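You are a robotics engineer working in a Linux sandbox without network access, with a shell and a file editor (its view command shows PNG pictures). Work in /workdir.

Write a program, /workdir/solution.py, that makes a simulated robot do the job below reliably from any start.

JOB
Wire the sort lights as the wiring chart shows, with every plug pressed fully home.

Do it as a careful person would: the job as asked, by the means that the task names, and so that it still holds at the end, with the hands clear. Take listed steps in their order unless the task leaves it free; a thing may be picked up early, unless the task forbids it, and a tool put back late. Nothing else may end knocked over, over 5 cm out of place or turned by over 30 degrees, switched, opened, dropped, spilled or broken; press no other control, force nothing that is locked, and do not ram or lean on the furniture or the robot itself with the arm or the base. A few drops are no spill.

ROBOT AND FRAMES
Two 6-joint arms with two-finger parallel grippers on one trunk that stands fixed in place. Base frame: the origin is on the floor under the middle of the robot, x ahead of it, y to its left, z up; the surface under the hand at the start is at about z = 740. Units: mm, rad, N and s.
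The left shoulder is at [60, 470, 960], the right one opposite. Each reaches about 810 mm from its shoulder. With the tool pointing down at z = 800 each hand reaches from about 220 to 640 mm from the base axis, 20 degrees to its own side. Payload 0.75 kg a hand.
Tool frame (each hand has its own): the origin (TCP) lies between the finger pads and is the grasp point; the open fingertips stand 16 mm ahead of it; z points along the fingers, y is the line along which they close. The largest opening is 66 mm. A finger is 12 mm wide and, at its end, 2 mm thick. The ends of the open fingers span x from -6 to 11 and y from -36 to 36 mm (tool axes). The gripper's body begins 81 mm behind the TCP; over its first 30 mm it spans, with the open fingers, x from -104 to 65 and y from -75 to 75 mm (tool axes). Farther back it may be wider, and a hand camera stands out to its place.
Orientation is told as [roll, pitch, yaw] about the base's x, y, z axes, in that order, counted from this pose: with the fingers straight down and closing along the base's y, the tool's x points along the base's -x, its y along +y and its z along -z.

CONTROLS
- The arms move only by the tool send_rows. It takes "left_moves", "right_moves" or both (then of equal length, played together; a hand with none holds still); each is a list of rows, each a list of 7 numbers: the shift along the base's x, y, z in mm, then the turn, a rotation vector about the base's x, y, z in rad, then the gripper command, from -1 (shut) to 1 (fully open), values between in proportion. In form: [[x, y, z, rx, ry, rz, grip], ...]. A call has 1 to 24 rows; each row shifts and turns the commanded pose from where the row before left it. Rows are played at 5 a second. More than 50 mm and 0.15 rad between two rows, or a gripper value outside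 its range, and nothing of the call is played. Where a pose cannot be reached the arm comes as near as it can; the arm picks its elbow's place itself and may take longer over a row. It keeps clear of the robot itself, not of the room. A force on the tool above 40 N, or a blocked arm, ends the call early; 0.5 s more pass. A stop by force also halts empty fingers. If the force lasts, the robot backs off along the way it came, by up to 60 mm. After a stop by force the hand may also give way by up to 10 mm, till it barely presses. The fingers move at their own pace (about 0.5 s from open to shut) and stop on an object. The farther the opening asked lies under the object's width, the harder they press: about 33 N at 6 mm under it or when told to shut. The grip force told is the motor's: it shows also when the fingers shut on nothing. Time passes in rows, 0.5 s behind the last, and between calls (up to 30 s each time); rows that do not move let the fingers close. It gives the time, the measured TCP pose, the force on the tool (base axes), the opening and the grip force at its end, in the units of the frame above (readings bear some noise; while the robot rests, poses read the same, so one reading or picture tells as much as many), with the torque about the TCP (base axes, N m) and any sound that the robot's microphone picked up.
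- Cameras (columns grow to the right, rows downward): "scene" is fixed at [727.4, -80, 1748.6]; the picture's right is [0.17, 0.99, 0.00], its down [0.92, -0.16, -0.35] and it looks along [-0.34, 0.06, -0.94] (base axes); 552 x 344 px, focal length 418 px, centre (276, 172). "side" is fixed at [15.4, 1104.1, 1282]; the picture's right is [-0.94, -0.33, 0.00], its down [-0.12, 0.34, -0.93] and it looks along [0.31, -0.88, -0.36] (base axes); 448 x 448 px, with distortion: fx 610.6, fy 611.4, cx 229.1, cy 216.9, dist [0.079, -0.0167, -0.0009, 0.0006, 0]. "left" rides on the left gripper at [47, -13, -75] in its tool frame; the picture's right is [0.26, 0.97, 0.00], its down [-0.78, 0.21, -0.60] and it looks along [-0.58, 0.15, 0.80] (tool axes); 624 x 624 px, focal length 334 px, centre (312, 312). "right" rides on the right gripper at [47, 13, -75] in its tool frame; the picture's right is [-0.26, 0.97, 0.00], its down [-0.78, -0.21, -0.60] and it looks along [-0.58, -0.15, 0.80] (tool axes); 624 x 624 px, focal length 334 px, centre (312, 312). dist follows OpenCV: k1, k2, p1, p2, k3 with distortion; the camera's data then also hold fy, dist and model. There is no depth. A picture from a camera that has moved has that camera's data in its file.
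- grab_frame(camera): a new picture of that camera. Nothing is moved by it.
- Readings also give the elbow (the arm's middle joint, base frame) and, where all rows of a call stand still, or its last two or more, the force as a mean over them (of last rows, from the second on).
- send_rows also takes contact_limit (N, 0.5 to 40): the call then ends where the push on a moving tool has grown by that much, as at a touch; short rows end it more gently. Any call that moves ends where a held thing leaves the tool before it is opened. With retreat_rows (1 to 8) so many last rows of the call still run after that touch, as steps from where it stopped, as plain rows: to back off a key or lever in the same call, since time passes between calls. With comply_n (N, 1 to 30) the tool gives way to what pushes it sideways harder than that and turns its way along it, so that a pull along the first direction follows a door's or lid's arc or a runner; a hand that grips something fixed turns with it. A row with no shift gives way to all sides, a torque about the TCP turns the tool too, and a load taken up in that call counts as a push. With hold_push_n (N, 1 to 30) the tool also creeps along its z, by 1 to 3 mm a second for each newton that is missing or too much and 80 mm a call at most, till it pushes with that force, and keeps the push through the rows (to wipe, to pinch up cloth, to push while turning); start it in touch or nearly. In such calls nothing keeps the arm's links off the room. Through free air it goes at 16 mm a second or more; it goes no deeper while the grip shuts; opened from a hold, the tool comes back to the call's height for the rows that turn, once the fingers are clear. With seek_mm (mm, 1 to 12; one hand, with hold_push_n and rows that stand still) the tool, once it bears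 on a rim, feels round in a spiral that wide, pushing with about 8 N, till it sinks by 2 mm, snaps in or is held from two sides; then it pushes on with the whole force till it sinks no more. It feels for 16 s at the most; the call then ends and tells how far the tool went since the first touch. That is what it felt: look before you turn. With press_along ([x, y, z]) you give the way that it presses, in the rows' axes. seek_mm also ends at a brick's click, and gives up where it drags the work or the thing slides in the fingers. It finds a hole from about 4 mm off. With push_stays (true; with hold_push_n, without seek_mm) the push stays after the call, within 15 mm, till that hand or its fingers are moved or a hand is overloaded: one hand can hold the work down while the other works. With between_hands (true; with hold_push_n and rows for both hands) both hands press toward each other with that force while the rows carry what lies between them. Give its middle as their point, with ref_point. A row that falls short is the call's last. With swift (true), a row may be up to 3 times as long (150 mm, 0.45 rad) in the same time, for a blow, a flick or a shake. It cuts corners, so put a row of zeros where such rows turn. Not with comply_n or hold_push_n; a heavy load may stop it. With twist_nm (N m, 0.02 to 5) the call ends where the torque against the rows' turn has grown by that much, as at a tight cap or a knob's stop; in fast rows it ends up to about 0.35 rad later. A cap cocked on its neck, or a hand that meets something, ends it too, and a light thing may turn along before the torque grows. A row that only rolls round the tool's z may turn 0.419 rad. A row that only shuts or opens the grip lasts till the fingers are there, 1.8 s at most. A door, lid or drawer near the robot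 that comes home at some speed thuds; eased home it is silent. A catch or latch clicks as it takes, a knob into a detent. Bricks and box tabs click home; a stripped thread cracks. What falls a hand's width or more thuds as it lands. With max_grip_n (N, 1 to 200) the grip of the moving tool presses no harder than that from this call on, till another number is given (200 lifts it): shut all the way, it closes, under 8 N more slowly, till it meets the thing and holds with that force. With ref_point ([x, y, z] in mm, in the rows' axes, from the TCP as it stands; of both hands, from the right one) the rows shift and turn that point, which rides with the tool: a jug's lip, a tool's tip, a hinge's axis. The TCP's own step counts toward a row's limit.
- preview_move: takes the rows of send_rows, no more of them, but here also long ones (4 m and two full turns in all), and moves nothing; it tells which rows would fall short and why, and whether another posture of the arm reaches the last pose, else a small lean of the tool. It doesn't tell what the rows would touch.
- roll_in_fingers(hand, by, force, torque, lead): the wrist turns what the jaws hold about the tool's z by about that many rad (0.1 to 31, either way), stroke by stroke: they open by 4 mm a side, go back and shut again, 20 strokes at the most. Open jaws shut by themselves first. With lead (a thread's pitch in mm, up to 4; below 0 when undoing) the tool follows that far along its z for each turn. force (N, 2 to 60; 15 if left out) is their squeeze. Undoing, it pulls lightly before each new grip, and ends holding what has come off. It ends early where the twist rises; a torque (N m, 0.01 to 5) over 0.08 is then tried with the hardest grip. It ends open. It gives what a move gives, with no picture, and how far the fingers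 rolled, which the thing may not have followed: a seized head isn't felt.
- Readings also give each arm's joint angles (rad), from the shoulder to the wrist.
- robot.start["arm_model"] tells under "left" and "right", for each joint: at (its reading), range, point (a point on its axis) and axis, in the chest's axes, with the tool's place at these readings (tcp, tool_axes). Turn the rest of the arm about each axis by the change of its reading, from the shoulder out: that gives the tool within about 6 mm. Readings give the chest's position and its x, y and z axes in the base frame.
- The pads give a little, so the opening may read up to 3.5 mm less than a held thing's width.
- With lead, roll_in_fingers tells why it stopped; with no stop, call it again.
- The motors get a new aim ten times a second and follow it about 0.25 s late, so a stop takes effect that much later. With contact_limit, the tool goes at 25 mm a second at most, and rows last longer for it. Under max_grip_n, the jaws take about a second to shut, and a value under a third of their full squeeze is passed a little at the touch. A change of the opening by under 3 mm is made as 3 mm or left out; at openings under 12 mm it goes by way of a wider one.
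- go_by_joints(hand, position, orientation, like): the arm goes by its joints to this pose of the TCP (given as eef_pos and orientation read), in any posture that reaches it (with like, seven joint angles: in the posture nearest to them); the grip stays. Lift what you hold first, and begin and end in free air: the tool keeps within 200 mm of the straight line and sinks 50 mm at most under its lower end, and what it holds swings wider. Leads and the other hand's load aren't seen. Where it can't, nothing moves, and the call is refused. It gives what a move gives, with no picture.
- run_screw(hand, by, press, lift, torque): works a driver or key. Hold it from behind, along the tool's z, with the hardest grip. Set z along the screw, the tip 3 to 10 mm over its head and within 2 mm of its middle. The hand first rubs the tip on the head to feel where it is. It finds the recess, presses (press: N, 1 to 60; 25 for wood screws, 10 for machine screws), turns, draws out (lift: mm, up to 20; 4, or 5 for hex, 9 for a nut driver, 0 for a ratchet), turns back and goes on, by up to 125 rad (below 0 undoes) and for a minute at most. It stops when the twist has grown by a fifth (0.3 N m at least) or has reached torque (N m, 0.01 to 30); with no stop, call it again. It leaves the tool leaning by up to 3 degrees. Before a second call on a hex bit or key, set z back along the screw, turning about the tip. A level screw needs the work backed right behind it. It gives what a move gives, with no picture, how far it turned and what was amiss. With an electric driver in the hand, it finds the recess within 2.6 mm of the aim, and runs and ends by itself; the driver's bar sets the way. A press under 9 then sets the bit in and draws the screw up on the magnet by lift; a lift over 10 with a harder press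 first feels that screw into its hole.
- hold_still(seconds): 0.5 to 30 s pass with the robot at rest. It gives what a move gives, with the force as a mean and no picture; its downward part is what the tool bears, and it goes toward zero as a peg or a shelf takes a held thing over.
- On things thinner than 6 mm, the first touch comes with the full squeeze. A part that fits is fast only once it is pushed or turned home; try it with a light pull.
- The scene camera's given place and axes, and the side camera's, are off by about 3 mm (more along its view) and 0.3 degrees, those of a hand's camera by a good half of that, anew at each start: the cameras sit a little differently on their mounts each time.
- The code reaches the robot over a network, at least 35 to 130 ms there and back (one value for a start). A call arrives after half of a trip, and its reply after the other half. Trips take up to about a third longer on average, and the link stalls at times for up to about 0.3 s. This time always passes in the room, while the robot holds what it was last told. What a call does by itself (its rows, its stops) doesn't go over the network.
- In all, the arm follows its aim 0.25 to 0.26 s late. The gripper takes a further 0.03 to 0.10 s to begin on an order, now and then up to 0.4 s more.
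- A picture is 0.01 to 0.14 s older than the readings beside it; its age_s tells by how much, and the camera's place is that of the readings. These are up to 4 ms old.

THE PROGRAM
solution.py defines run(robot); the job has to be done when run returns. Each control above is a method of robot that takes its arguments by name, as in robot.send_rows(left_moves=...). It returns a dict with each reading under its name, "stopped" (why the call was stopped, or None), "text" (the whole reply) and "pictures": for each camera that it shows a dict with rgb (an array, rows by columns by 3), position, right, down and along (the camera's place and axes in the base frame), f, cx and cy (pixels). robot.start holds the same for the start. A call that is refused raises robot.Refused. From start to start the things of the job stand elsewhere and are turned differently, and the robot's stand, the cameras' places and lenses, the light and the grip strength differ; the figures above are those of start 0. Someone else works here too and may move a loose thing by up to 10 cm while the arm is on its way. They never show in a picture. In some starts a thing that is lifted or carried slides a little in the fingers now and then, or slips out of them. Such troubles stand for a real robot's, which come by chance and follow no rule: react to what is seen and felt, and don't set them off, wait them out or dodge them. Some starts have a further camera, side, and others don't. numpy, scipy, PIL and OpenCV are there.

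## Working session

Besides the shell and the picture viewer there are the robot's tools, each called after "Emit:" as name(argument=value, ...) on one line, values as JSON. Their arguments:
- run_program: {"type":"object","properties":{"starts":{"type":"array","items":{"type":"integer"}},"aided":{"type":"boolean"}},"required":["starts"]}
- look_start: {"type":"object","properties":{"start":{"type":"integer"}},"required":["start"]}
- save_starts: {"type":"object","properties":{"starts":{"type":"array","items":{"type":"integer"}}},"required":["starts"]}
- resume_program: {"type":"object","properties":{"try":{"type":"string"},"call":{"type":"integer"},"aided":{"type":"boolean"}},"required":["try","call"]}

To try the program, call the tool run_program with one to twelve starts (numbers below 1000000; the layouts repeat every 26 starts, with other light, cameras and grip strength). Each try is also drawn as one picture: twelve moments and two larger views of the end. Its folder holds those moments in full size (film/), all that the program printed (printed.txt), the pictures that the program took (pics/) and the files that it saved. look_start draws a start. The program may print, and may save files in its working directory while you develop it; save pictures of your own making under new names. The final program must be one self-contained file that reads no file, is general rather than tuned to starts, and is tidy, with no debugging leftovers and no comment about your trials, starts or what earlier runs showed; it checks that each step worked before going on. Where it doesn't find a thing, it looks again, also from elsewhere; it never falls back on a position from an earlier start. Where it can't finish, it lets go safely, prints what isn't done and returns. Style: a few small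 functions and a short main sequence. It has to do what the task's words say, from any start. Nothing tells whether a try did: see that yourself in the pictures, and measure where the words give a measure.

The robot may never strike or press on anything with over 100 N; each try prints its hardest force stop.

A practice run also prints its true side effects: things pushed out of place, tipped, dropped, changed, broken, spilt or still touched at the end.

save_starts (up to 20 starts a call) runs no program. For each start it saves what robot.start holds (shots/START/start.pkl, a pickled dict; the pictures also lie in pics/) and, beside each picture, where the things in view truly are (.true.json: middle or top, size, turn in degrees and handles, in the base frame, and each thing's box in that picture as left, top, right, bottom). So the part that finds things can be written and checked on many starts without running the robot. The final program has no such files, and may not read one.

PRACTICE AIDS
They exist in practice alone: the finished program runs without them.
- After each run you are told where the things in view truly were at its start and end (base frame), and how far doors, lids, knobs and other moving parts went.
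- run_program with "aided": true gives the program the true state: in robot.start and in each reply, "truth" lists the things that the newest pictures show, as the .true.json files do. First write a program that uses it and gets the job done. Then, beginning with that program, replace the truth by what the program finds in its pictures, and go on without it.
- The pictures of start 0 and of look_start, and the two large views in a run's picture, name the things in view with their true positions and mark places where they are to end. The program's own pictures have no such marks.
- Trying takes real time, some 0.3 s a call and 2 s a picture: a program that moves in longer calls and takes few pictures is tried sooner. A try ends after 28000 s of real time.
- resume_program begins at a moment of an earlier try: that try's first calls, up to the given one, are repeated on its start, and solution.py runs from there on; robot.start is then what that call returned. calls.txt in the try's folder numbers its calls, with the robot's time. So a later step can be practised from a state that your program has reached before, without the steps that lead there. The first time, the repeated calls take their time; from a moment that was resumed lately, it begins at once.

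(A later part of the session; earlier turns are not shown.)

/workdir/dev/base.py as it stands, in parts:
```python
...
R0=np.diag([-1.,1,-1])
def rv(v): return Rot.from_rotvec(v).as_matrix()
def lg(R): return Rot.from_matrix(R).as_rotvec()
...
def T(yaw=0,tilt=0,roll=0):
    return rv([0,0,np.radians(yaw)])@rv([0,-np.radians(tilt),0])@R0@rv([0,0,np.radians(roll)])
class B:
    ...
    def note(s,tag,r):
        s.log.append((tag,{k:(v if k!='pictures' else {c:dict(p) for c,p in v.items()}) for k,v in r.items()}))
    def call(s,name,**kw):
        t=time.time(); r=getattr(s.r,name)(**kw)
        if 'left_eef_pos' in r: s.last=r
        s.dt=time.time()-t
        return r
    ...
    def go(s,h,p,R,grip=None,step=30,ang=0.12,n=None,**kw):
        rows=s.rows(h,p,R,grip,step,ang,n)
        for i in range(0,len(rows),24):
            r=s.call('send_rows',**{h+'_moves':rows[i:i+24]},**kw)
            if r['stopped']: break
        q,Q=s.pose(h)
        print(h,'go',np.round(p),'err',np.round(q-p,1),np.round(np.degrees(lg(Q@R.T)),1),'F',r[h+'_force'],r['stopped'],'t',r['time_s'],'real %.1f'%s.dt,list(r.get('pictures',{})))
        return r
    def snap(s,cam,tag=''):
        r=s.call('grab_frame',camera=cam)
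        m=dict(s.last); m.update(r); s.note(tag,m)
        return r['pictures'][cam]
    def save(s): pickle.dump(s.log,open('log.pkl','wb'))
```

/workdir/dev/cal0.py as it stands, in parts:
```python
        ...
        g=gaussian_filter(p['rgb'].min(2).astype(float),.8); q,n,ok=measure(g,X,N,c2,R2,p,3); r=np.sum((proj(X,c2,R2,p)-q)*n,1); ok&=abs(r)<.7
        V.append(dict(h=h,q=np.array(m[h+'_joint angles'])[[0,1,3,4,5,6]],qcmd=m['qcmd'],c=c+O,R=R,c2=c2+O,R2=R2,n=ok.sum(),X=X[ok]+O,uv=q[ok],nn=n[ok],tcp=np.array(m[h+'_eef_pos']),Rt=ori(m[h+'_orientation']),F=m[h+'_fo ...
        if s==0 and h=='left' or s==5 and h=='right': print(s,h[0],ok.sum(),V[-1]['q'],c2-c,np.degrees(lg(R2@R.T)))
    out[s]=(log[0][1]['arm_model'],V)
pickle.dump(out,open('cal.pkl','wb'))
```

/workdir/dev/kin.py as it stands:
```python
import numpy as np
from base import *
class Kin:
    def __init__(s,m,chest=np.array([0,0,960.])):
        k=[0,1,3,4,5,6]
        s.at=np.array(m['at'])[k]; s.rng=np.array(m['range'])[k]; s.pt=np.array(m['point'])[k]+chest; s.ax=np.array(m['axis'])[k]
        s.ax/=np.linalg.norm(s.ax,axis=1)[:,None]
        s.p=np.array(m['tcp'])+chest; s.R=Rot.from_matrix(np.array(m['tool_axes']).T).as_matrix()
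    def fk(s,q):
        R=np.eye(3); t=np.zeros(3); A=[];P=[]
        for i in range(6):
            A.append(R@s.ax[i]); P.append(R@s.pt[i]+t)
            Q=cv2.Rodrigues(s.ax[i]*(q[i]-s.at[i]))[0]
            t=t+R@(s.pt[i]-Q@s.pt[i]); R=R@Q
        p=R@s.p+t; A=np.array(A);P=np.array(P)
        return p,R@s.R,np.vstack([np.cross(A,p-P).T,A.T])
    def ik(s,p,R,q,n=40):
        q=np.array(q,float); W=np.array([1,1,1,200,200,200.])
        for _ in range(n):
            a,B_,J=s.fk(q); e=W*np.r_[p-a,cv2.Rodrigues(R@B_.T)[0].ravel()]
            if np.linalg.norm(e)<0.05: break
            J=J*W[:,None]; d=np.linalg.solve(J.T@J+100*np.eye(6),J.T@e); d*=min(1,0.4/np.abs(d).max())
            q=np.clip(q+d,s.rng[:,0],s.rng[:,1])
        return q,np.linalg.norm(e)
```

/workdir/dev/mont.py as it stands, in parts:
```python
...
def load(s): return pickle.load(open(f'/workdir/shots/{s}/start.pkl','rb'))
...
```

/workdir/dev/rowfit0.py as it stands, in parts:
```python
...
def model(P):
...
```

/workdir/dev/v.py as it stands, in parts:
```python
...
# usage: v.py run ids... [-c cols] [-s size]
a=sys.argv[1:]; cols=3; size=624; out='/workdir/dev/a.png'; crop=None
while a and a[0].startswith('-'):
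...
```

```bash
cd /workdir/dev; python3 - <<'EOF'
import numpy as np
np.set_printoptions(precision=1,suppress=True)
c=np.array([48.3,-11.7,-76]); C=np.array([[.257,.966,0],[-.775,.206,-.597],[-.577,.154,.802]])
def hit(u,v,y):
    d=np.array([(u-311.5)/333.5,(v-311.5)/333.5,1])@C; return c+d*(y-c[1])/d[1]
for u,v,y in((423,260,33),(409,287,33),(203,203,-33),(203,236,-33),(470,560,33)): print(hit(u,v,y))
EOF
cat > exp.py <<'EOF'
from kin import *
np.set_printoptions(precision=3,suppress=True,linewidth=200)
def eul(R): return Rot.from_matrix(R@R0).as_euler('xyz').tolist()
OFF={'left':np.radians([-0.71,0.06,0.25,2.44,1.26,1.24]),'right':np.radians([-0.29,0.16,0.41,1.08,1.09,1.32])}
BAND=np.array([.004,.015,.005,.004,.003,.004])
class A:
    def __init__(s,b,h,model):
        s.b=b; s.h=h; s.K=Kin(model[h]); s.off=OFF[h]; s.qc=s.q(); s.grip=1.
    def q(s): return np.array(s.b.last[s.h+'_joint angles'])[[0,1,3,4,5,6]]
    def true(s): return s.K.fk(s.q()+s.off)[:2]
    def ik(s,p,R,like=None):
        q,e=s.K.ik(np.array(p,float),R,(s.qc if like is None else like)+s.off)
        if e>1: print('ik err',e)
        return q-s.off
    def rep(s,tag):
        r=s.b.last; p,R=s.true(); print(tag,p.round(1),'z',R[:,2].round(2),'cmd-q',s.qc-s.q(),'F',r[s.h+'_force'],'op',r[s.h+'_opening'],r[s.h+'_grip_force'],r['stopped'],r['time_s'],[l for l in r['text'].split('\n') if not l.startswith(('left','right','chest','time'))])
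    def gj(s,q):
        p,R,_=s.K.fk(q); s.b.call('go_by_joints',hand=s.h,position=p.tolist(),orientation=eul(R),like=np.insert(q,2,0).tolist()); s.qc=np.array(q); s.rep('gj')
    def play(s,qs,grip=None,**kw):
        if grip is not None: s.grip=grip
        rows=[]; p,R,_=s.K.fk(s.qc)
        for q in qs:
            a,B_,_=s.K.fk(q); rows.append([*(a-p).tolist(),*lg(B_@R.T).tolist(),s.grip]); p,R=a,B_
        for i in range(0,len(rows),24):
            r=s.b.call('send_rows',**{s.h+'_moves':rows[i:i+24]},**kw)
            if r['stopped']: break
        s.qc=np.array(qs[-1]); return r
    def line(s,p,R,step=20,grip=None,**kw):
        a,B_,_=s.K.fk(s.qc+s.off); w=lg(R@B_.T); d=np.array(p)-a; n=max(1,int(np.ceil(max(np.linalg.norm(d)/step,np.linalg.norm(w)/.1)))); qs=[s.qc]
        for t in np.arange(1,n+1)/n: qs.append(s.ik(a+d*t,rv(w*t)@B_,qs[-1]))
        r=s.play(qs[1:],grip,**kw); s.rep('line'); return r
    def joint(s,q,grip=None,**kw):
        a,B_,_=s.K.fk(s.qc); p,R,_=s.K.fk(q); n=max(1,int(np.ceil(max(np.linalg.norm(p-a)/25,abs(q-s.qc).max()/.09))))
        r=s.play([s.qc+(q-s.qc)*t for t in np.arange(1,n+1)/n],grip,**kw); s.rep('joint'); return r
    def settle(s,p,R,n=5):
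        q=s.ik(p,R)
        for i in range(n):
            e=q-s.q(); a,B_=s.true()
            if np.linalg.norm(a-p)<.7 and abs(e).max()<.012: break
            lead=s.qc-s.q(); act=abs(e)>.0012
            new=np.where(lead*np.sign(e)<BAND,np.sign(e)*BAND,lead)
            s.play([np.where(act,s.q()+e+new,s.qc)]); print('  settle',e,'->',q-s.q(),s.qc-s.q(),(s.true()[0]-p).round(1))
def g(mm): return mm/33-1
EOF
cd ..; cat > solution.py <<'EOF'
import sys; sys.path.insert(0,'/workdir/dev')
from exp import *
def run(robot):
    b=B(robot); M=robot.start['arm_model']; b.note('start',robot.start)
    L=A(b,'left',M); Rr=A(b,'right',M)
    Rr.gj(Rr.ik([330,-200,900],T(70,50),[1.2,.5,2,1.4,-.5,0]))
    yaw=11; R=T(yaw,45); d=rv([0,0,np.radians(yaw)])[:,0]; c=np.array([430,88,747.])
    p=c-d*9+[0,0,13]
    L.gj(L.ik(p+[0,0,80],R,np.array([1,.7,1.7,-1.3,.67,2.1]))); b.snap('left')
    L.line(p+[0,0,25],R,grip=g(34)); L.settle(p+[0,0,25],R); b.snap('left')
    L.line(p+[0,0,8],R); L.settle(p+[0,0,8],R); b.snap('left')
    for i in range(7):
        L.play([L.qc+L.ik(p+[0,0,-2],R)-L.ik(p,R)]); L.rep('down')
    b.snap('left'); b.snap('scene')
    L.play([L.qc]*3,grip=-1); L.rep('shut'); b.snap('left')
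    L.line(p+[0,0,70],R); b.snap('left')
    s=np.array([548.5,141.5-50.4,778.4]); R2=T(0,45,180)
    L.joint(L.ik(s+[-40,0,90],R2,L.qc-[0,0,0,0,0,3.1])); b.snap('left'); b.snap('scene'); b.snap('side')
    L.line(s+[0,0,55],R2); L.settle(s+[0,0,55],R2); b.snap('left'); b.snap('scene'); b.snap('side'); b.snap('right')
    print('QC',L.qc.tolist(),Rr.qc.tolist())
    b.save()
EOF
```

```text
[11.  33.  13.8]
[ 1.1 33.  13.7]
[ 10.  -33.   17.4]
[ -1.6 -33.   20.5]
[-11.9  33.  -55.2]
```

Emit:
run_program(starts=[0])

```text
start 0: the program ran to its end; ended at 38 s after 45 calls; force stops 0; side effects: none; picture: runs/006_start0/film.png
truly, at the start (base frame, mm): power lead middle [345.0, 251.0, 743.0]; power plug middle [450.0, 263.0, 746.0], turned -98.0 degrees; power plug middle [443.0, 211.0, 746.0], turned -98.0 degrees; scanner lead middle [327.0, -27.0, 743.0]; scanner plug middle [425.0, 13.0, 746.0], turned -82.0 degrees; scanner plug middle [432.0, -39.0, 746.0], turned -82.0 degrees; link lead middle [302.0, 339.0, 743.0]; link plug middle [408.0, 353.0, 747.0], turned -96.0 degrees; link plug middle [403.0, 302.0, 747.0], turned -96.0 degrees; link lead middle [323.0, 94.0, 743.0]; link plug middle [420.0, 139.0, 747.0], turned -79.0 degrees; link plug middle [430.0, 88.0, 747.0], turned -79.0 degrees; link lead middle [288.0, -156.0, 745.0]; link plug middle [379.0, -95.0, 747.0], turned -70.0 degrees; link plug middle [395.0, -153.0, 750.0], turned -72.0 degrees; link lead middle [366.0, -184.0, 743.0]
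truly, at the end (base frame, mm): power lead middle [345.0, 251.0, 743.0]; power plug middle [450.0, 263.0, 746.0], turned -98.0 degrees; power plug middle [443.0, 211.0, 746.0], turned -98.0 degrees; scanner lead middle [327.0, -27.0, 743.0]; scanner plug middle [425.0, 13.0, 746.0], turned -82.0 degrees; scanner plug middle [432.0, -39.0, 746.0], turned -82.0 degrees; link lead middle [302.0, 339.0, 743.0]; link plug middle [408.0, 353.0, 747.0], turned -96.0 degrees; link plug middle [403.0, 302.0, 747.0], turned -96.0 degrees; link lead middle [323.0, 94.0, 743.0]; link plug middle [420.0, 139.0, 747.0], turned -79.0 degrees; link plug middle [430.0, 88.0, 747.0], turned -79.0 degrees; link lead middle [288.0, -156.0, 745.0]; link plug middle [379.0, -95.0, 747.0], turned -70.0 degrees; link plug middle [395.0, -153.0, 750.0], turned -72.0 degrees; link lead middle [366.0, -184.0, 743.0]
2.9] op 34.0 0.1 None 15.9 []
down [422.6  84.9 769.6] z [ 0.7   0.13 -0.7 ] cmd-q [ 0.001 -0.036 -0.009 -0.01  -0.003  0.009] F [0.0, 0.0, -2.7] op 34.0 0.0 None 16.7 []
down [422.8  84.8 769.8] z [ 0.7   0.13 -0.7 ] cmd-q [ 0.001 -0.031 -0.01  -0.01  -0.005  0.009] F [-1.1, 2.9, -0.7] op 34.0 0.0 None 17.5 []
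down [423.1  84.7 770.1] z [ 0.7   0.13 -0.7 ] cmd-q [ 0.001 -0.026 -0.011 -0.01  -0.006  0.008] F [-1.5, 3.3, -0.3] op 34.0 0.1 None 18.2 []
down [423.6  83.8 770.7] z [ 0.7   0.13 -0.7 ] cmd-q [ 0.001 -0.022 -0.01  -0.011 -0.007  0.01 ] F [-2.5, 4.5, 0.8] op 34.0 0.2 None 19.0 []
down [423.9  83.2 771. ] z [ 0.7   0.12 -0.7 ] cmd-q [ 0.001 -0.017 -0.012 -0.01  -0.006  0.01 ] F [-1.9, 4.4, 1.8] op 34.0 0.0 None 19.8 []
down [424.2  82.8 771.3] z [ 0.7   0.12 -0.7 ] cmd-q [ 0.001 -0.012 -0.012 -0.012 -0.008  0.011] F [-3.4, 5.7, 1.9] op 34.0 0.1 None 20.6 []
shut [424.4  81.3 771.2] z [ 0.71  0.12 -0.7 ] cmd-q [ 0.001 -0.012 -0.012 -0.008 -0.001  0.005] F [-1.5, 2.2, 1.2] op 0.0 25.3 None 22.0 []
line [418.2  90.8 808.2] z [ 0.68  0.16 -0.72] cmd-q [ 0.001 -0.042 -0.001 -0.002  0.006 -0.004] F [4.9, -8.1, -4.3] op 0.0 25.7 None 23.3 []
joint [502.1  97.4 839.4] z [ 0.68  0.04 -0.73] cmd-q [-0.004 -0.044 -0.012  0.002 -0.008 -0.007] F [-1.4, 0.9, -4.2] op 0.0 26.1 None 32.5 []
line [543.6  95.5 824.9] z [ 0.7   0.02 -0.72] cmd-q [-0.003 -0.005 -0.017  0.002 -0.01  -0.008] F [-8.2, 7.1, 3.0] op 0.0 25.5 None 33.9 []
  settle [-0.003 -0.005 -0.017  0.002 -0.01  -0.008] -> [ 0.002 -0.007  0.004 -0.012  0.002  0.013] [-0.002 -0.022 -0.012 -0.008 -0.007  0.005] [-0.1 -0.1 -3.5]
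  settle [ 0.002 -0.007  0.004 -0.012  0.002  0.013] -> [-0.001 -0.007 -0.005  0.004  0.002 -0.004] [ 0.003 -0.028  0.    -0.003  0.005  0.001] [-1.6  0.6 -5.3]
  settle [-0.001 -0.007 -0.005  0.004  0.002 -0.004] -> [ 0.001 -0.007 -0.006 -0.01  -0.007  0.01 ] [-0.003 -0.035 -0.011 -0.006 -0.001  0.006] [-2.4  3.4 -7. ]
  settle [ 0.001 -0.007 -0.006 -0.01  -0.007  0.01 ] -> [ 0.002 -0.007 -0.001 -0.008 -0.003  0.005] [-0.002 -0.042 -0.011 -0.013 -0.006  0.011] [-0.8  2.  -5. ]
  settle [ 0.002 -0.007 -0.001 -0.008 -0.003  0.005] -> [-0.003 -0.007  0.006  0.002 -0.003 -0.001] [ 0.001 -0.048 -0.004 -0.011 -0.008  0.01 ] [-0.4 -1.8 -1.6]
QC [0.8456738245219206, 0.7526620057216316, 1.2957517466419601, -1.0179267698100745, 0.6618900322987431, -1.6600170819904623] [0.5307241926377618, 0.0010476339521796672, 2.440303404310923, -1.5018978286233813, -0.534318713415051, 0.9527371397635018]
```

```bash
cd /workdir; head -20 runs/006_start0/printed.txt | cut -c1-190; python3 dev/v.py -c 4 -s 440 006 1-85
```

```text
gj [ 328.7 -200.1  890.2] z [ 0.25  0.71 -0.66] cmd-q [-0.007 -0.025  0.002  0.004 -0.012 -0.005] F [5.1, 4.2, -3.8] op 65.9 0.0 None 3.0 []
gj [420.5  87.8 837.4] z [ 0.69  0.15 -0.71] cmd-q [ 0.001 -0.006  0.004 -0.011 -0.008 -0.001] F [0.1, -1.6, 3.1] op 65.9 0.0 None 5.0 []
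line [419.5  89.2 781.3] z [ 0.69  0.15 -0.71] cmd-q [ 0.001 -0.005 -0.002 -0.011 -0.004  0.006] F [-1.5, 1.5, 3.2] op 34.0 0.1 None 6.2 []
  settle [ 0.001 -0.005 -0.002 -0.011 -0.004  0.006] -> [ 0.001 -0.005 -0.002 -0.004 -0.004  0.004] [ 0.001 -0.02  -0.007 -0.014 -0.008  0.01 ] [-0.9  2.5 -3. ]
  settle [ 0.001 -0.005 -0.002 -0.004 -0.004  0.004] -> [ 0.001 -0.005  0.003  0.003  0.001  0.001] [ 0.001 -0.024 -0.005 -0.011 -0.007  0.011] [ 0.6 -0.3 -1.4]
  settle [ 0.001 -0.005  0.003  0.003  0.001  0.001] -> [ 0.001 -0.005 -0.    -0.002  0.003 -0.01 ] [ 0.001 -0.029  0.005  0.002 -0.005 -0.   ] [-0.5  0.5 -2.8]
  settle [ 0.001 -0.005 -0.    -0.002  0.003 -0.01 ] -> [ 0.001 -0.005 -0.006 -0.004  0.001  0.001] [ 0.001 -0.033 -0.001 -0.008  0.004 -0.003] [-1.7  2.8 -4.4]
  settle [ 0.001 -0.005 -0.006 -0.004  0.001  0.001] -> [ 0.001 -0.005 -0.006  0.003  0.001  0.004] [ 0.001 -0.038 -0.011 -0.004  0.004 -0.   ] [-0.9  2.5 -3.7]
line [418.2  91.2 761.5] z [ 0.68  0.15 -0.71] cmd-q [ 0.001 -0.007 -0.01  -0.007  0.     0.004] F [-4.4, 7.4, 2.9] op 34.0 0.0 None 11.3 []
  settle [ 0.001 -0.007 -0.01  -0.007  0.     0.004] -> [ 0.001 -0.009  0.006 -0.005  0.     0.001] [ 0.001 -0.024 -0.005 -0.012  0.     0.006] [-0.2  0.1 -3.4]
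  settle [ 0.001 -0.009  0.006 -0.005  0.     0.001] -> [ 0.001 -0.009 -0.003  0.012  0.    -0.01 ] [ 0.001 -0.032  0.002  0.     0.    -0.004] [ 0.1  2.  -4.1]
  settle [ 0.001 -0.009 -0.003  0.012  0.    -0.01 ] -> [ 0.001 -0.009 -0.003 -0.007  0.     0.006] [ 0.001 -0.041 -0.008 -0.003  0.     0.002] [-1.9  3.  -5.8]
  settle [ 0.001 -0.009 -0.003 -0.007  0.     0.006] -> [ 0.001 -0.006 -0.001 -0.005  0.    -0.001] [ 0.001 -0.046 -0.01  -0.009  0.     0.003] [-1.1  1.8 -3.6]
  settle [ 0.001 -0.006 -0.001 -0.005  0.    -0.001] -> [ 0.001  0.    -0.001 -0.002  0.    -0.001] [ 0.001 -0.046 -0.011 -0.011  0.     0.003] [-0.2  0.6 -0.3]
down [422.   85.2 769.1] z [ 0.7   0.13 -0.71] cmd-q [ 0.001 -0.041 -0.007 -0.012 -0.001  0.007] F [-1.2, 1.6, -2.9] op 34.0 0.1 None 15.9 []
down [422.6  84.9 769.6] z [ 0.7   0.13 -0.7 ] cmd-q [ 0.001 -0.036 -0.009 -0.01  -0.003  0.009] F [0.0, 0.0, -2.7] op 34.0 0.0 None 16.7 []
down [422.8  84.8 769.8] z [ 0.7   0.13 -0.7 ] cmd-q [ 0.001 -0.031 -0.01  -0.01  -0.005  0.009] F [-1.1, 2.9, -0.7] op 34.0 0.0 None 17.5 []
down [423.1  84.7 770.1] z [ 0.7   0.13 -0.7 ] cmd-q [ 0.001 -0.026 -0.011 -0.01  -0.006  0.008] F [-1.5, 3.3, -0.3] op 34.0 0.1 None 18.2 []
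down [423.6  83.8 770.7] z [ 0.7   0.13 -0.7 ] cmd-q [ 0.001 -0.022 -0.01  -0.011 -0.007  0.01 ] F [-2.5, 4.5, 0.8] op 34.0 0.2 None 19.0 []
down [423.9  83.2 771. ] z [ 0.7   0.12 -0.7 ] cmd-q [ 0.001 -0.017 -0.012 -0.01  -0.006  0.01 ] F [-1.9, 4.4, 1.8] op 34.0 0.0 None 19.8 []
```

View /workdir/dev/a.png

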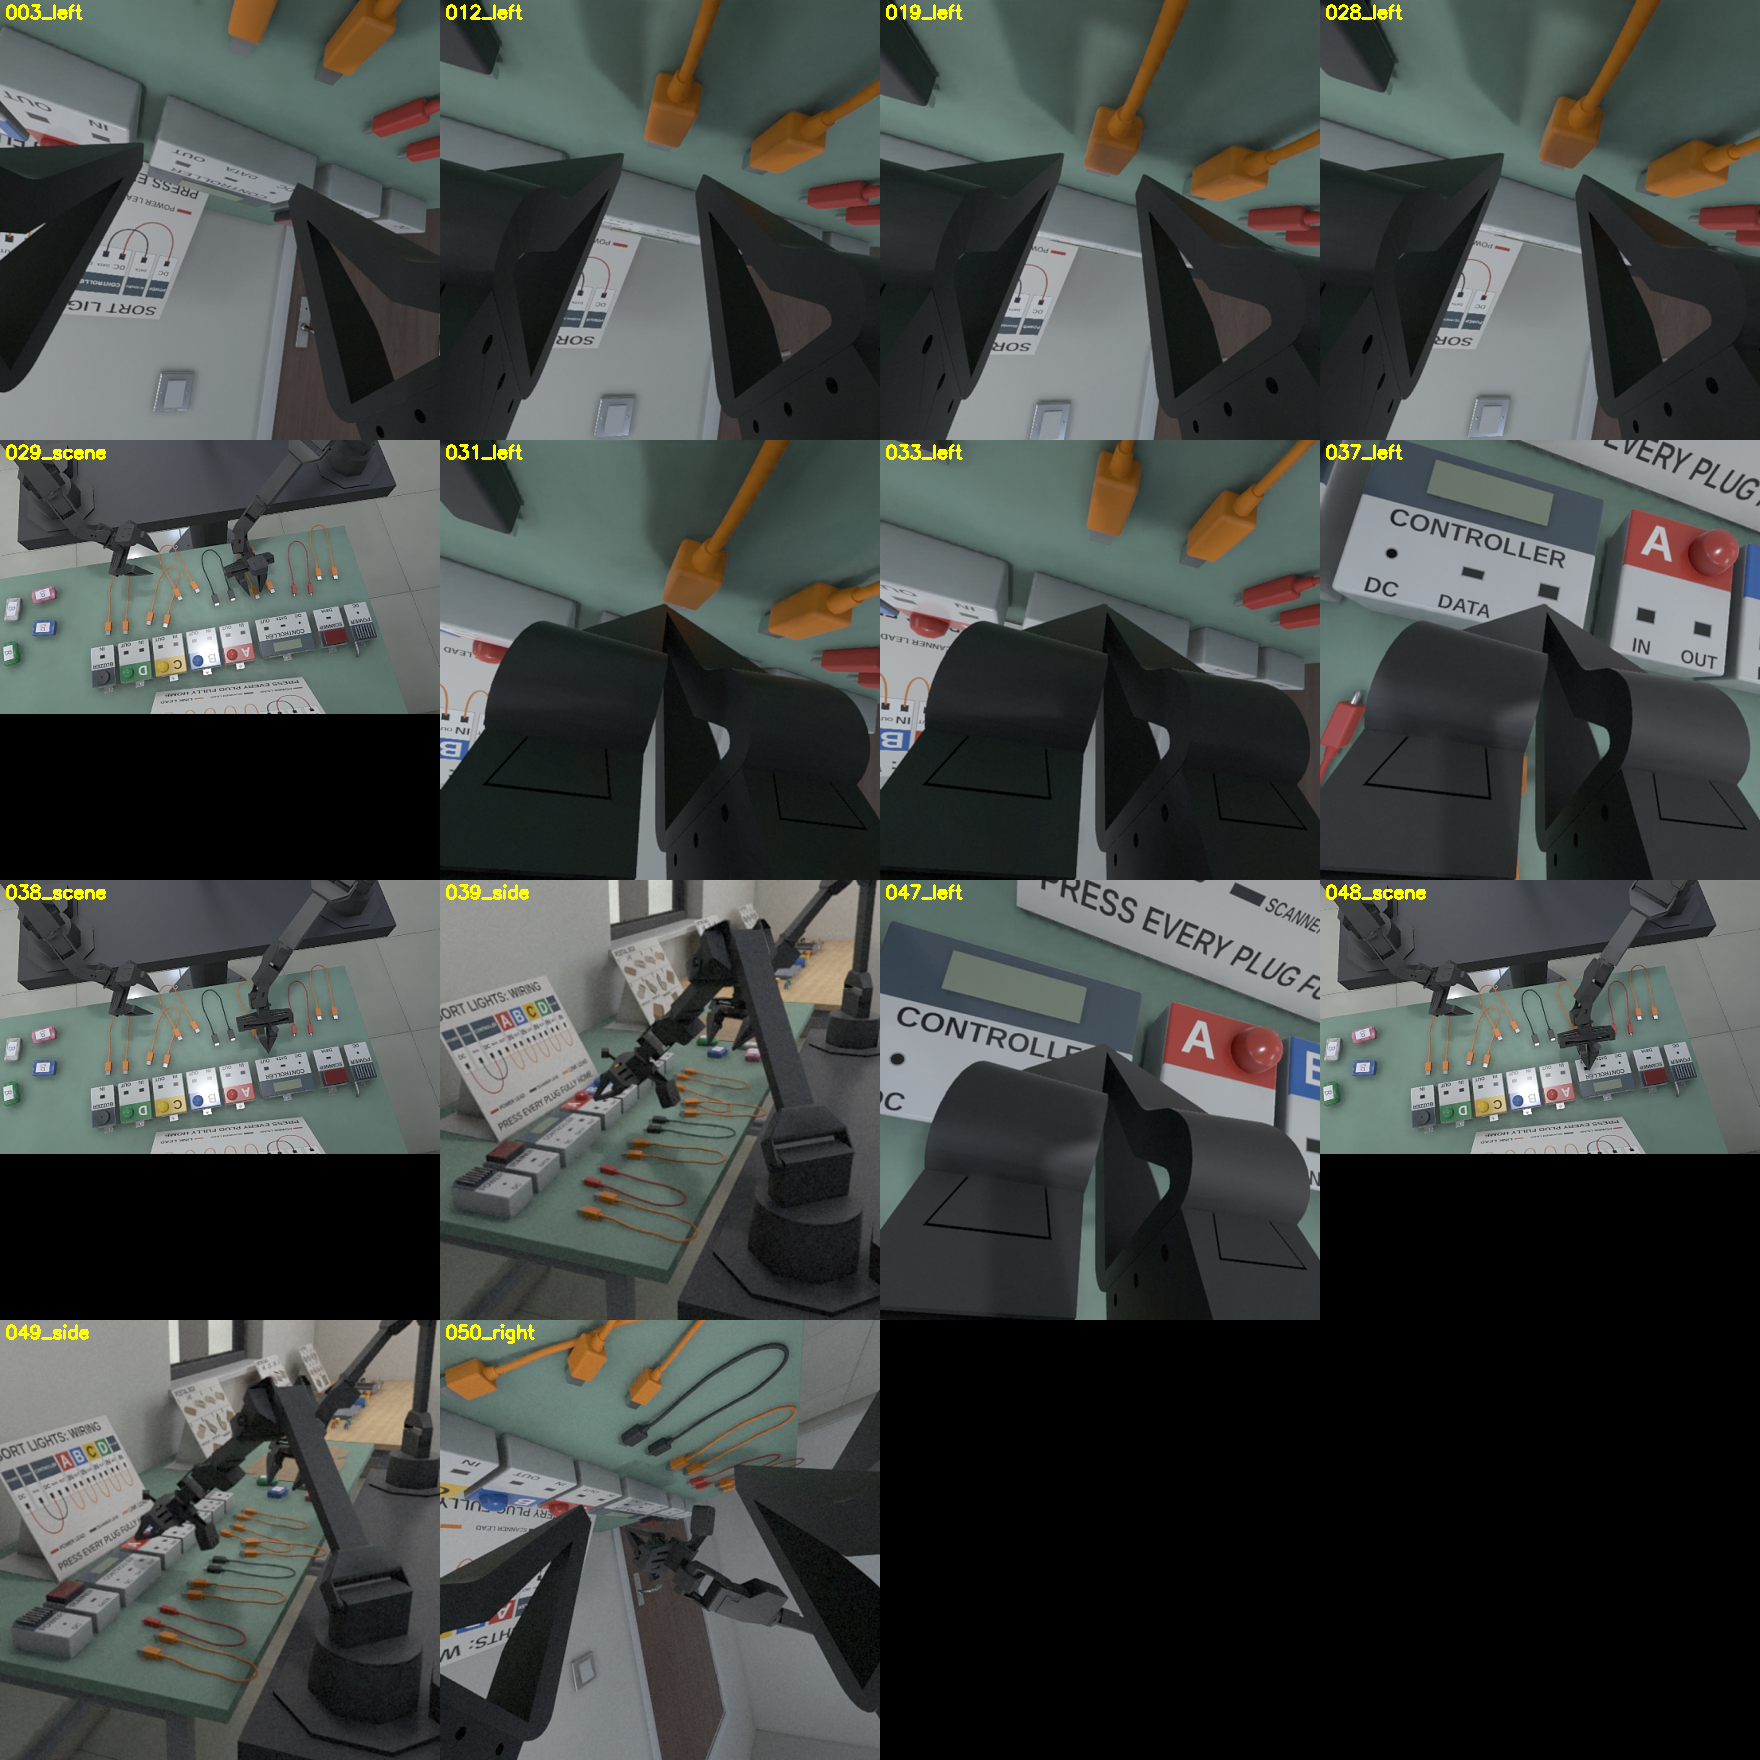

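```bash
cd /workdir/dev; python3 - <<'EOF'
import pickle,numpy as np
import matplotlib; 
EOF
python3 - <<'EOF'
import pickle,numpy as np
np.set_printoptions(precision=0,suppress=True,linewidth=220)
D=pickle.load(open('cal.pkl','rb'))
for s,(am,V) in D.items():
  for h in ('left','right'):
    W=[v for v in V if v['h']==h]; q=np.array([v['q'] for v in W]); qc=np.array([v['qcmd'] for v in W]); dq=qc[1:]-q[:-1]; l=(qc-q)[1:]*1000
    for j in range(6):
        print(s,h[0],j+1,'+',*['%d'%x for x in l[dq[:,j]>.05,j]],'  | -',*['%d'%x for x in l[dq[:,j]<-.05,j]])
EOF
```

```text
0 l 1 + 3 4 1 2 4 1 3 1 3 2   | - -4 -2 -3 -2 -2 -2 -2 -1 -1
0 l 2 + -7 -1 -1 0 -5 -3 -4 -8 -5 -6 -4 -5   | - -41 -36 -33 -30 -32 -42 -38 -38 -37 -40
0 l 3 + 7 4 4 0 -1 0 9 4 3 2 3   | - -10 -20 -11 -16 -19 -20 -19 -14 -12 -14 -19 -15
0 l 4 + 3 -3 -4 5 3 6 -2 4 -1 -1   | - 0 -7 1 0 -10 -16 -8 -8 12 -1 -3 -8
0 l 5 + 6 0 7 8 6 9 1 7 1 2   | - -10 -5 -9 -8 -4 -9 -14 -1 -5 -3 -2 -8
0 l 6 + 0 -5 2 3 -16 -1 2 -1 8   | - -1 -6 0 2 -3 4 -6 -8 1 -8 4 -3 0
0 r 1 + 1 4 1 3 3 4 5 3 2 3 3 5   | - -3 -3 -4 -5 -5 -5 -3 -5 -3 -2 -1 -5
0 r 2 + -5 -3 -2 -2 -3 -5 -4 -5 -5 -3   | - -41 -41 -40 -37 -34 -34 -31 -37 -33 -39 -37 -34 -46 -40
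0 r 3 + 4 3 8 3 0 5 4 1 5 4 0 3 0 3 0   | - -18 -13 -16 -17 -14 -17 -18 -15 -16 -11
0 r 4 + 1 2 0 -3 4 3 6 6 11 -2 -9   | - -1 -12 -4 -9 -17 -2 5 -5 -12
0 r 5 + 6 8 9 8 4 3 7 4 5 2   | - -4 -1 -9 -1 -6 -7 -4 -4 -4 1 -1 -5 -4 -5
0 r 6 + 3 0 5 3 4 5 14 -9 4 11 -1 3 15   | - -5 -1 -5 -2 0 -5 -7 -5 -9 -13 -6 -12
5 l 1 + 5 1 1 2 2 2 4 2 3 2   | - -4 -4 -3 -4 -2 -3 -4 -1 -3
5 l 2 + 0 0 -1 0 -3 -1 -1 0 -2 -3 -3 0   | - -44 -42 -40 -34 -38 -46 -40 -41 -42 -47
5 l 3 + 5 3 0 2 1 2 1 0 3 5 4   | - -19 -17 -9 -14 -15 -18 -20 -21 -14 -13 -21 -14
5 l 4 + 2 9 -3 5 8 0 -5 -1 0 5   | - 0 -1 -6 -12 4 -10 6 -6 -16 -10 -2
5 l 5 + 3 5 9 5 9 7 12 8 6 8   | - -7 -5 -2 0 -4 -4 -3 -5 -7 -1 -4 -10
5 l 6 + 4 9 6 10 2 16 6 3 0   | - -2 -9 -3 -15 1 -10 -3 -6 -18 -7 3 -3 -5
5 r 1 + 3 2 2 1 3 2 3 2 2 1 3 4   | - -3 -6 -4 -7 -7 -3 -3 -6 -3 -2 -4 -4
5 r 2 + -3 -1 -2 -2 -1 -5 -2 -3 -5 -3   | - -41 -41 -40 -36 -34 -33 -38 -33 -39 -37 -37 -48 -42
5 r 3 + 4 5 6 3 1 6 2 3 1 2 1 6 2 4 8   | - -19 -21 -16 -15 -17 -17 -20 -19 -18 -14
5 r 4 + 3 4 -1 -1 -2 12 0 18 3 4 1   | - -1 -3 -4 -6 -3 -4 0 -14 -5 -11
5 r 5 + 6 11 8 2 5 2 7 6 2 9   | - -2 -3 -7 0 -7 -3 -4 0 -7 -2 -2 0 -8 -5
5 r 6 + 5 3 0 8 4 2 -4 -3 15 -2 -3 0 9   | - -5 -6 -7 -1 -2 -19 -5 -21 -8 -8 -3 2Traceback (most recent call last):
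  File "<stdin>", line 2, in <module>
ModuleNotFoundError: No module named 'matplotlib'
```

```bash
cd /workdir/dev; python3 - <<'EOF'
from kin import *
np.set_printoptions(precision=3,suppress=True,linewidth=220)
D=pickle.load(open('cal.pkl','rb'))
for s,(am,V) in D.items():
  for h in ('left','right'):
    K=Kin(am[h]); W=[v for v in V if v['h']==h]
    tau=np.array([K.fk(v['q'])[2].T@np.r_[np.array(v['F'])/1000,v['M']] for v in W]); l=np.array([v['qcmd']-v['q'] for v in W])
    print(s,h,[ (np.polyfit(l[:,j],tau[:,j],1).round(2).tolist(), round(np.corrcoef(l[:,j],tau[:,j])[0,1],2).item()) for j in range(6)])
EOF
```

```text
0 left [([-154.66, -0.23], -0.54), ([-18.98, 0.08], -0.4), ([-198.28, -0.87], -0.95), ([-4.38, 0.12], -0.1), ([86.56, 0.21], 0.44), ([0.32, 0.01], 0.05)]
0 right [([-179.79, -0.14], -0.82), ([-10.35, 0.14], -0.29), ([-213.54, -1.1], -0.96), ([-6.19, 0.02], -0.19), ([169.37, 0.15], 0.67), ([-0.41, 0.01], -0.09)]
5 left [([-171.01, -0.28], -0.6), ([-26.5, -0.01], -0.68), ([-193.64, -1.0], -0.96), ([-5.17, 0.09], -0.16), ([99.15, -0.02], 0.5), ([-0.59, 0.01], -0.13)]
5 right [([-197.56, -0.24], -0.73), ([-2.46, 0.4], -0.06), ([-230.05, -1.23], -0.96), ([-9.2, 0.06], -0.19), ([174.71, 0.08], 0.6), ([0.75, 0.01], 0.18)]
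```

```bash
cd /workdir; python3 - <<'EOF'
s=open('dev/exp.py').read()
a=s.index('    def line('); b=s.index('def g(mm)')
s=s[:a]+'''    def lead(s,qs):
        q0=s.q(); out=[]; l=np.clip(s.qc-q0,LOW,HIGH); prev=q0
        for q in qs:
            d=q-prev; l=np.where(d>2e-4,HIGH,np.where(d<-2e-4,LOW,l)); out.append(q+l); prev=q
        return out
    def line(s,p,R,step=20,grip=None,**kw):
        a,B_=s.true(); w=lg(R@B_.T); d=np.array(p)-a; n=max(1,int(np.ceil(max(np.linalg.norm(d)/step,np.linalg.norm(w)/.08)))); qs=[s.q()]
        for t in np.arange(1,n+1)/n: qs.append(s.ik(a+d*t,rv(w*t)@B_,qs[-1]))
        r=s.play(s.lead(qs[1:]),grip,**kw); s.rep('line'); print('    err',(s.true()[0]-p).round(1),qs[-1]-s.q()); return r
    def joint(s,q,grip=None,**kw):
        a,B_,_=s.K.fk(s.q()); p,R,_=s.K.fk(q); n=max(1,int(np.ceil(max(np.linalg.norm(p-a)/20,abs(q-s.q()).max()/.09))))
        r=s.play(s.lead([s.q()+(q-s.q())*t for t in np.arange(1,n+1)/n]),grip,**kw); s.rep('joint'); return r
    def settle(s,p,R,n=3):
        q=s.ik(p,R)
        for i in range(n):
            e=q-s.q(); a,B_=s.true()
            if np.linalg.norm(a-p)<1 and abs(e).max()<.012: break
            lead=s.qc-s.q(); act=abs(e)>[.001,.0015,.0015,.004,.003,.004]
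            new=np.where(e>0,np.maximum(lead,HIGH),np.minimum(lead,LOW))
            s.play([np.where(act,s.q()+e+new,s.qc)]); print('  settle',e,'->',q-s.q(),s.qc-s.q(),(s.true()[0]-p).round(1))
LOW=np.array([-.003,-.039,-.013,-.005,-.005,-.005]); HIGH=np.array([.003,-.003,.003,.003,.005,.004])
'''+s[b:]
open('dev/exp.py','w').write(s)
EOF
cat > solution.py <<'EOF'
import sys; sys.path.insert(0,'/workdir/dev')
from exp import *
def run(robot):
    b=B(robot); M=robot.start['arm_model']; b.note('start',robot.start)
    L=A(b,'left',M); Rr=A(b,'right',M)
    Rr.gj(Rr.ik([440,-40,850],T(65,55),[1.2,.5,2,1.4,-.5,0]))
    yaw=11; R=T(yaw,45); d=rv([0,0,np.radians(yaw)])[:,0]; c=np.array([430,88,747.])
    p=c-d*9+[0,0,13]
    L.gj(L.ik(p+[0,0,80],R,np.array([1,.7,1.7,-1.3,.67,2.1])))
    L.line(p+[0,0,25],R,grip=g(34)); L.settle(p+[0,0,25],R); b.snap('left')
    L.line(p+[0,0,-6],R,step=6);  b.snap('left'); b.snap('right')
    L.play([L.qc]*3,grip=-1); L.rep('shut'); b.snap('left'); b.snap('right')
    L.line(p+[0,0,70],R); b.snap('left'); b.snap('right')
    s=np.array([548.5,141.5-50.4,778.4]); R2=T(0,45,180)
    L.joint(L.ik(s+[-40,0,80],R2,L.qc-[0,0,0,0,0,3.1])); b.snap('left'); b.snap('scene'); b.snap('side'); b.snap('right')
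    L.line(s+[0,0,55],R2); L.settle(s+[0,0,55],R2); b.snap('left'); b.snap('right')
    print('QC',L.qc.tolist(),Rr.qc.tolist())
    b.save()
EOF
```

```text
(no output)
```

Emit:
run_program(starts=[0])

```text
start 0: the program ran to its end; ended at 26 s after 28 calls; force stops 0; side effects: light lead3 b is still touched; picture: runs/007_start0/film.png
truly, at the start (base frame, mm): power lead middle [345.0, 251.0, 743.0]; power plug middle [450.0, 263.0, 746.0], turned -98.0 degrees; power plug middle [443.0, 211.0, 746.0], turned -98.0 degrees; scanner lead middle [327.0, -27.0, 743.0]; scanner plug middle [425.0, 13.0, 746.0], turned -82.0 degrees; scanner plug middle [432.0, -39.0, 746.0], turned -82.0 degrees; link lead middle [302.0, 339.0, 743.0]; link plug middle [408.0, 353.0, 747.0], turned -96.0 degrees; link plug middle [403.0, 302.0, 747.0], turned -96.0 degrees; link lead middle [323.0, 94.0, 743.0]; link plug middle [420.0, 139.0, 747.0], turned -79.0 degrees; link plug middle [430.0, 88.0, 747.0], turned -79.0 degrees; link lead middle [288.0, -156.0, 745.0]; link plug middle [379.0, -95.0, 747.0], turned -70.0 degrees; link plug middle [395.0, -153.0, 750.0], turned -72.0 degrees; link lead middle [366.0, -184.0, 743.0]
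truly, at the end (base frame, mm): power lead middle [345.0, 251.0, 743.0]; power plug middle [450.0, 263.0, 746.0], turned -98.0 degrees; power plug middle [443.0, 211.0, 746.0], turned -98.0 degrees; scanner lead middle [327.0, -27.0, 743.0]; scanner plug middle [425.0, 13.0, 746.0], turned -82.0 degrees; scanner plug middle [432.0, -39.0, 746.0], turned -82.0 degrees; link lead middle [302.0, 339.0, 743.0]; link plug middle [408.0, 353.0, 747.0], turned -96.0 degrees; link plug middle [403.0, 302.0, 747.0], turned -96.0 degrees; link lead middle [594.0, 69.0, 832.0]; link plug middle [494.0, 119.0, 759.0], turned 107.0 degrees; link plug middle [563.0, 93.0, 831.0], turned 91.0 degrees; link lead middle [288.0, -156.0, 745.0]; link plug middle [379.0, -95.0, 747.0], turned -70.0 degrees; link plug middle [395.0, -153.0, 750.0], turned -72.0 degrees; link lead middle [366.0, -184.0, 743.0]
 0.0 None 2.9 []
gj [421.2  88.1 837.1] z [ 0.69  0.15 -0.71] cmd-q [ 0.003 -0.007  0.006 -0.014 -0.008  0.01 ] F [0.2, -2.0, 3.1] op 65.9 0.0 None 4.8 []
line [420.5  86.7 783.4] z [ 0.69  0.14 -0.71] cmd-q [ 0.003 -0.007 -0.01  -0.012 -0.008  0.013] F [-4.6, 7.6, 4.8] op 34.0 0.0 None 6.0 []
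    err [-0.7  0.4 -1.6] [-0.    -0.004  0.003 -0.007 -0.003  0.009]
  settle [-0.    -0.004  0.003 -0.007 -0.003  0.009] -> [-0.    -0.005  0.001  0.003  0.003 -0.01 ] [ 0.003 -0.044  0.004 -0.008 -0.002  0.003] [-0.2 -0.4 -2. ]
  settle [-0.    -0.005  0.001  0.003  0.003 -0.01 ] -> [-0.    -0.004  0.001  0.003 -0.001  0.009] [ 0.003 -0.047  0.004 -0.008  0.004  0.004] [ 0.   0.2 -1.3]
  settle [-0.    -0.004  0.001  0.003 -0.001  0.009] -> [-0.     0.003 -0.     0.01  -0.003 -0.005] [ 0.003 -0.044  0.003 -0.001  0.002 -0.001] [ 1.2 -0.5  2.8]
line [421.1  84.6 755.4] z [ 0.7   0.13 -0.7 ] cmd-q [ 0.    -0.003 -0.009 -0.003 -0.008  0.004] F [-7.0, 11.0, 10.0] op 34.7 1.8 None 10.1 []
    err [-0.  -1.7  1.4] [-0.003  0.     0.004  0.002 -0.003 -0.   ]
shut [422.3  85.2 755.4] z [ 0.7   0.13 -0.7 ] cmd-q [ 0.002 -0.004 -0.009  0.002 -0.008  0.004] F [-3.7, 7.0, 8.5] op 15.8 33.1 None 11.6 []
line [420.8  85.3 827. ] z [ 0.69  0.13 -0.71] cmd-q [ 0.002 -0.047  0.008 -0.002  0.007  0.003] F [5.0, -7.0, -4.6] op 15.8 32.8 None 13.1 []
    err [-0.4 -1.  -3. ] [-0.    -0.008  0.005 -0.005  0.002  0.008]
joint [508.3  90.3 856.3] z [ 0.7  -0.   -0.71] cmd-q [-0.003 -0.043 -0.011 -0.002 -0.002 -0.005] F [-1.9, 2.5, -4.0] op 15.8 33.1 None 22.2 []
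line [546.7  92.3 829.3] z [ 0.7   0.   -0.71] cmd-q [-0.002 -0.005 -0.021 -0.002 -0.001 -0.002] F [-6.8, 7.2, 2.5] op 15.8 33.5 None 23.6 []
    err [-1.8  1.2 -4.1] [ 0.001 -0.002 -0.008 -0.005  0.004  0.003]
  settle [ 0.001 -0.002 -0.008 -0.005  0.004  0.003] -> [ 0.002 -0.004 -0.001  0.     0.002  0.008] [-0.001 -0.043 -0.021 -0.005  0.007  0.003] [ 0.2  0.8 -2.4]
  settle [ 0.002 -0.004 -0.001  0.     0.002  0.008] -> [ 0.001 -0.004  0.002  0.006 -0.001 -0.002] [ 0.004 -0.046 -0.018  0.001  0.004  0.002] [ 1.   0.3 -0.8]
  settle [ 0.001 -0.004  0.002  0.006 -0.001 -0.002] -> [-0.001 -0.002 -0.003 -0.005 -0.001 -0.008] [ 0.002 -0.048  0.    -0.002  0.004 -0.004] [-1.6  0.1 -2.4]
QC [0.8446712249890383, 0.7480597515160209, 1.3093136786125132, -1.0015598350811792, 0.6724872572926747, -1.6670981484032297] [0.7414154915699314, 0.5654147238997914, 1.800325240320523, -1.1585726960399243, -0.37590499915145054, 0.8535822289649081]
```

```bash
cd /workdir; head -12 runs/007_start0/printed.txt | cut -c1-190; python3 dev/v.py -c 4 -s 440 007 1-85
```

```text
gj [439.4 -39.8 846.7] z [ 0.35  0.74 -0.58] cmd-q [-0.004 -0.006 -0.001 -0.018 -0.006  0.018] F [0.1, 1.6, 1.8] op 65.9 0.0 None 2.9 []
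gj [421.2  88.1 837.1] z [ 0.69  0.15 -0.71] cmd-q [ 0.003 -0.007  0.006 -0.014 -0.008  0.01 ] F [0.2, -2.0, 3.1] op 65.9 0.0 None 4.8 []
line [420.5  86.7 783.4] z [ 0.69  0.14 -0.71] cmd-q [ 0.003 -0.007 -0.01  -0.012 -0.008  0.013] F [-4.6, 7.6, 4.8] op 34.0 0.0 None 6.0 []
    err [-0.7  0.4 -1.6] [-0.    -0.004  0.003 -0.007 -0.003  0.009]
  settle [-0.    -0.004  0.003 -0.007 -0.003  0.009] -> [-0.    -0.005  0.001  0.003  0.003 -0.01 ] [ 0.003 -0.044  0.004 -0.008 -0.002  0.003] [-0.2 -0.4 -2. ]
  settle [-0.    -0.005  0.001  0.003  0.003 -0.01 ] -> [-0.    -0.004  0.001  0.003 -0.001  0.009] [ 0.003 -0.047  0.004 -0.008  0.004  0.004] [ 0.   0.2 -1.3]
  settle [-0.    -0.004  0.001  0.003 -0.001  0.009] -> [-0.     0.003 -0.     0.01  -0.003 -0.005] [ 0.003 -0.044  0.003 -0.001  0.002 -0.001] [ 1.2 -0.5  2.8]
line [421.1  84.6 755.4] z [ 0.7   0.13 -0.7 ] cmd-q [ 0.    -0.003 -0.009 -0.003 -0.008  0.004] F [-7.0, 11.0, 10.0] op 34.7 1.8 None 10.1 []
    err [-0.  -1.7  1.4] [-0.003  0.     0.004  0.002 -0.003 -0.   ]
shut [422.3  85.2 755.4] z [ 0.7   0.13 -0.7 ] cmd-q [ 0.002 -0.004 -0.009  0.002 -0.008  0.004] F [-3.7, 7.0, 8.5] op 15.8 33.1 None 11.6 []
line [420.8  85.3 827. ] z [ 0.69  0.13 -0.71] cmd-q [ 0.002 -0.047  0.008 -0.002  0.007  0.003] F [5.0, -7.0, -4.6] op 15.8 32.8 None 13.1 []
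    err [-0.4 -1.  -3. ] [-0.    -0.008  0.005 -0.005  0.002  0.008]
```

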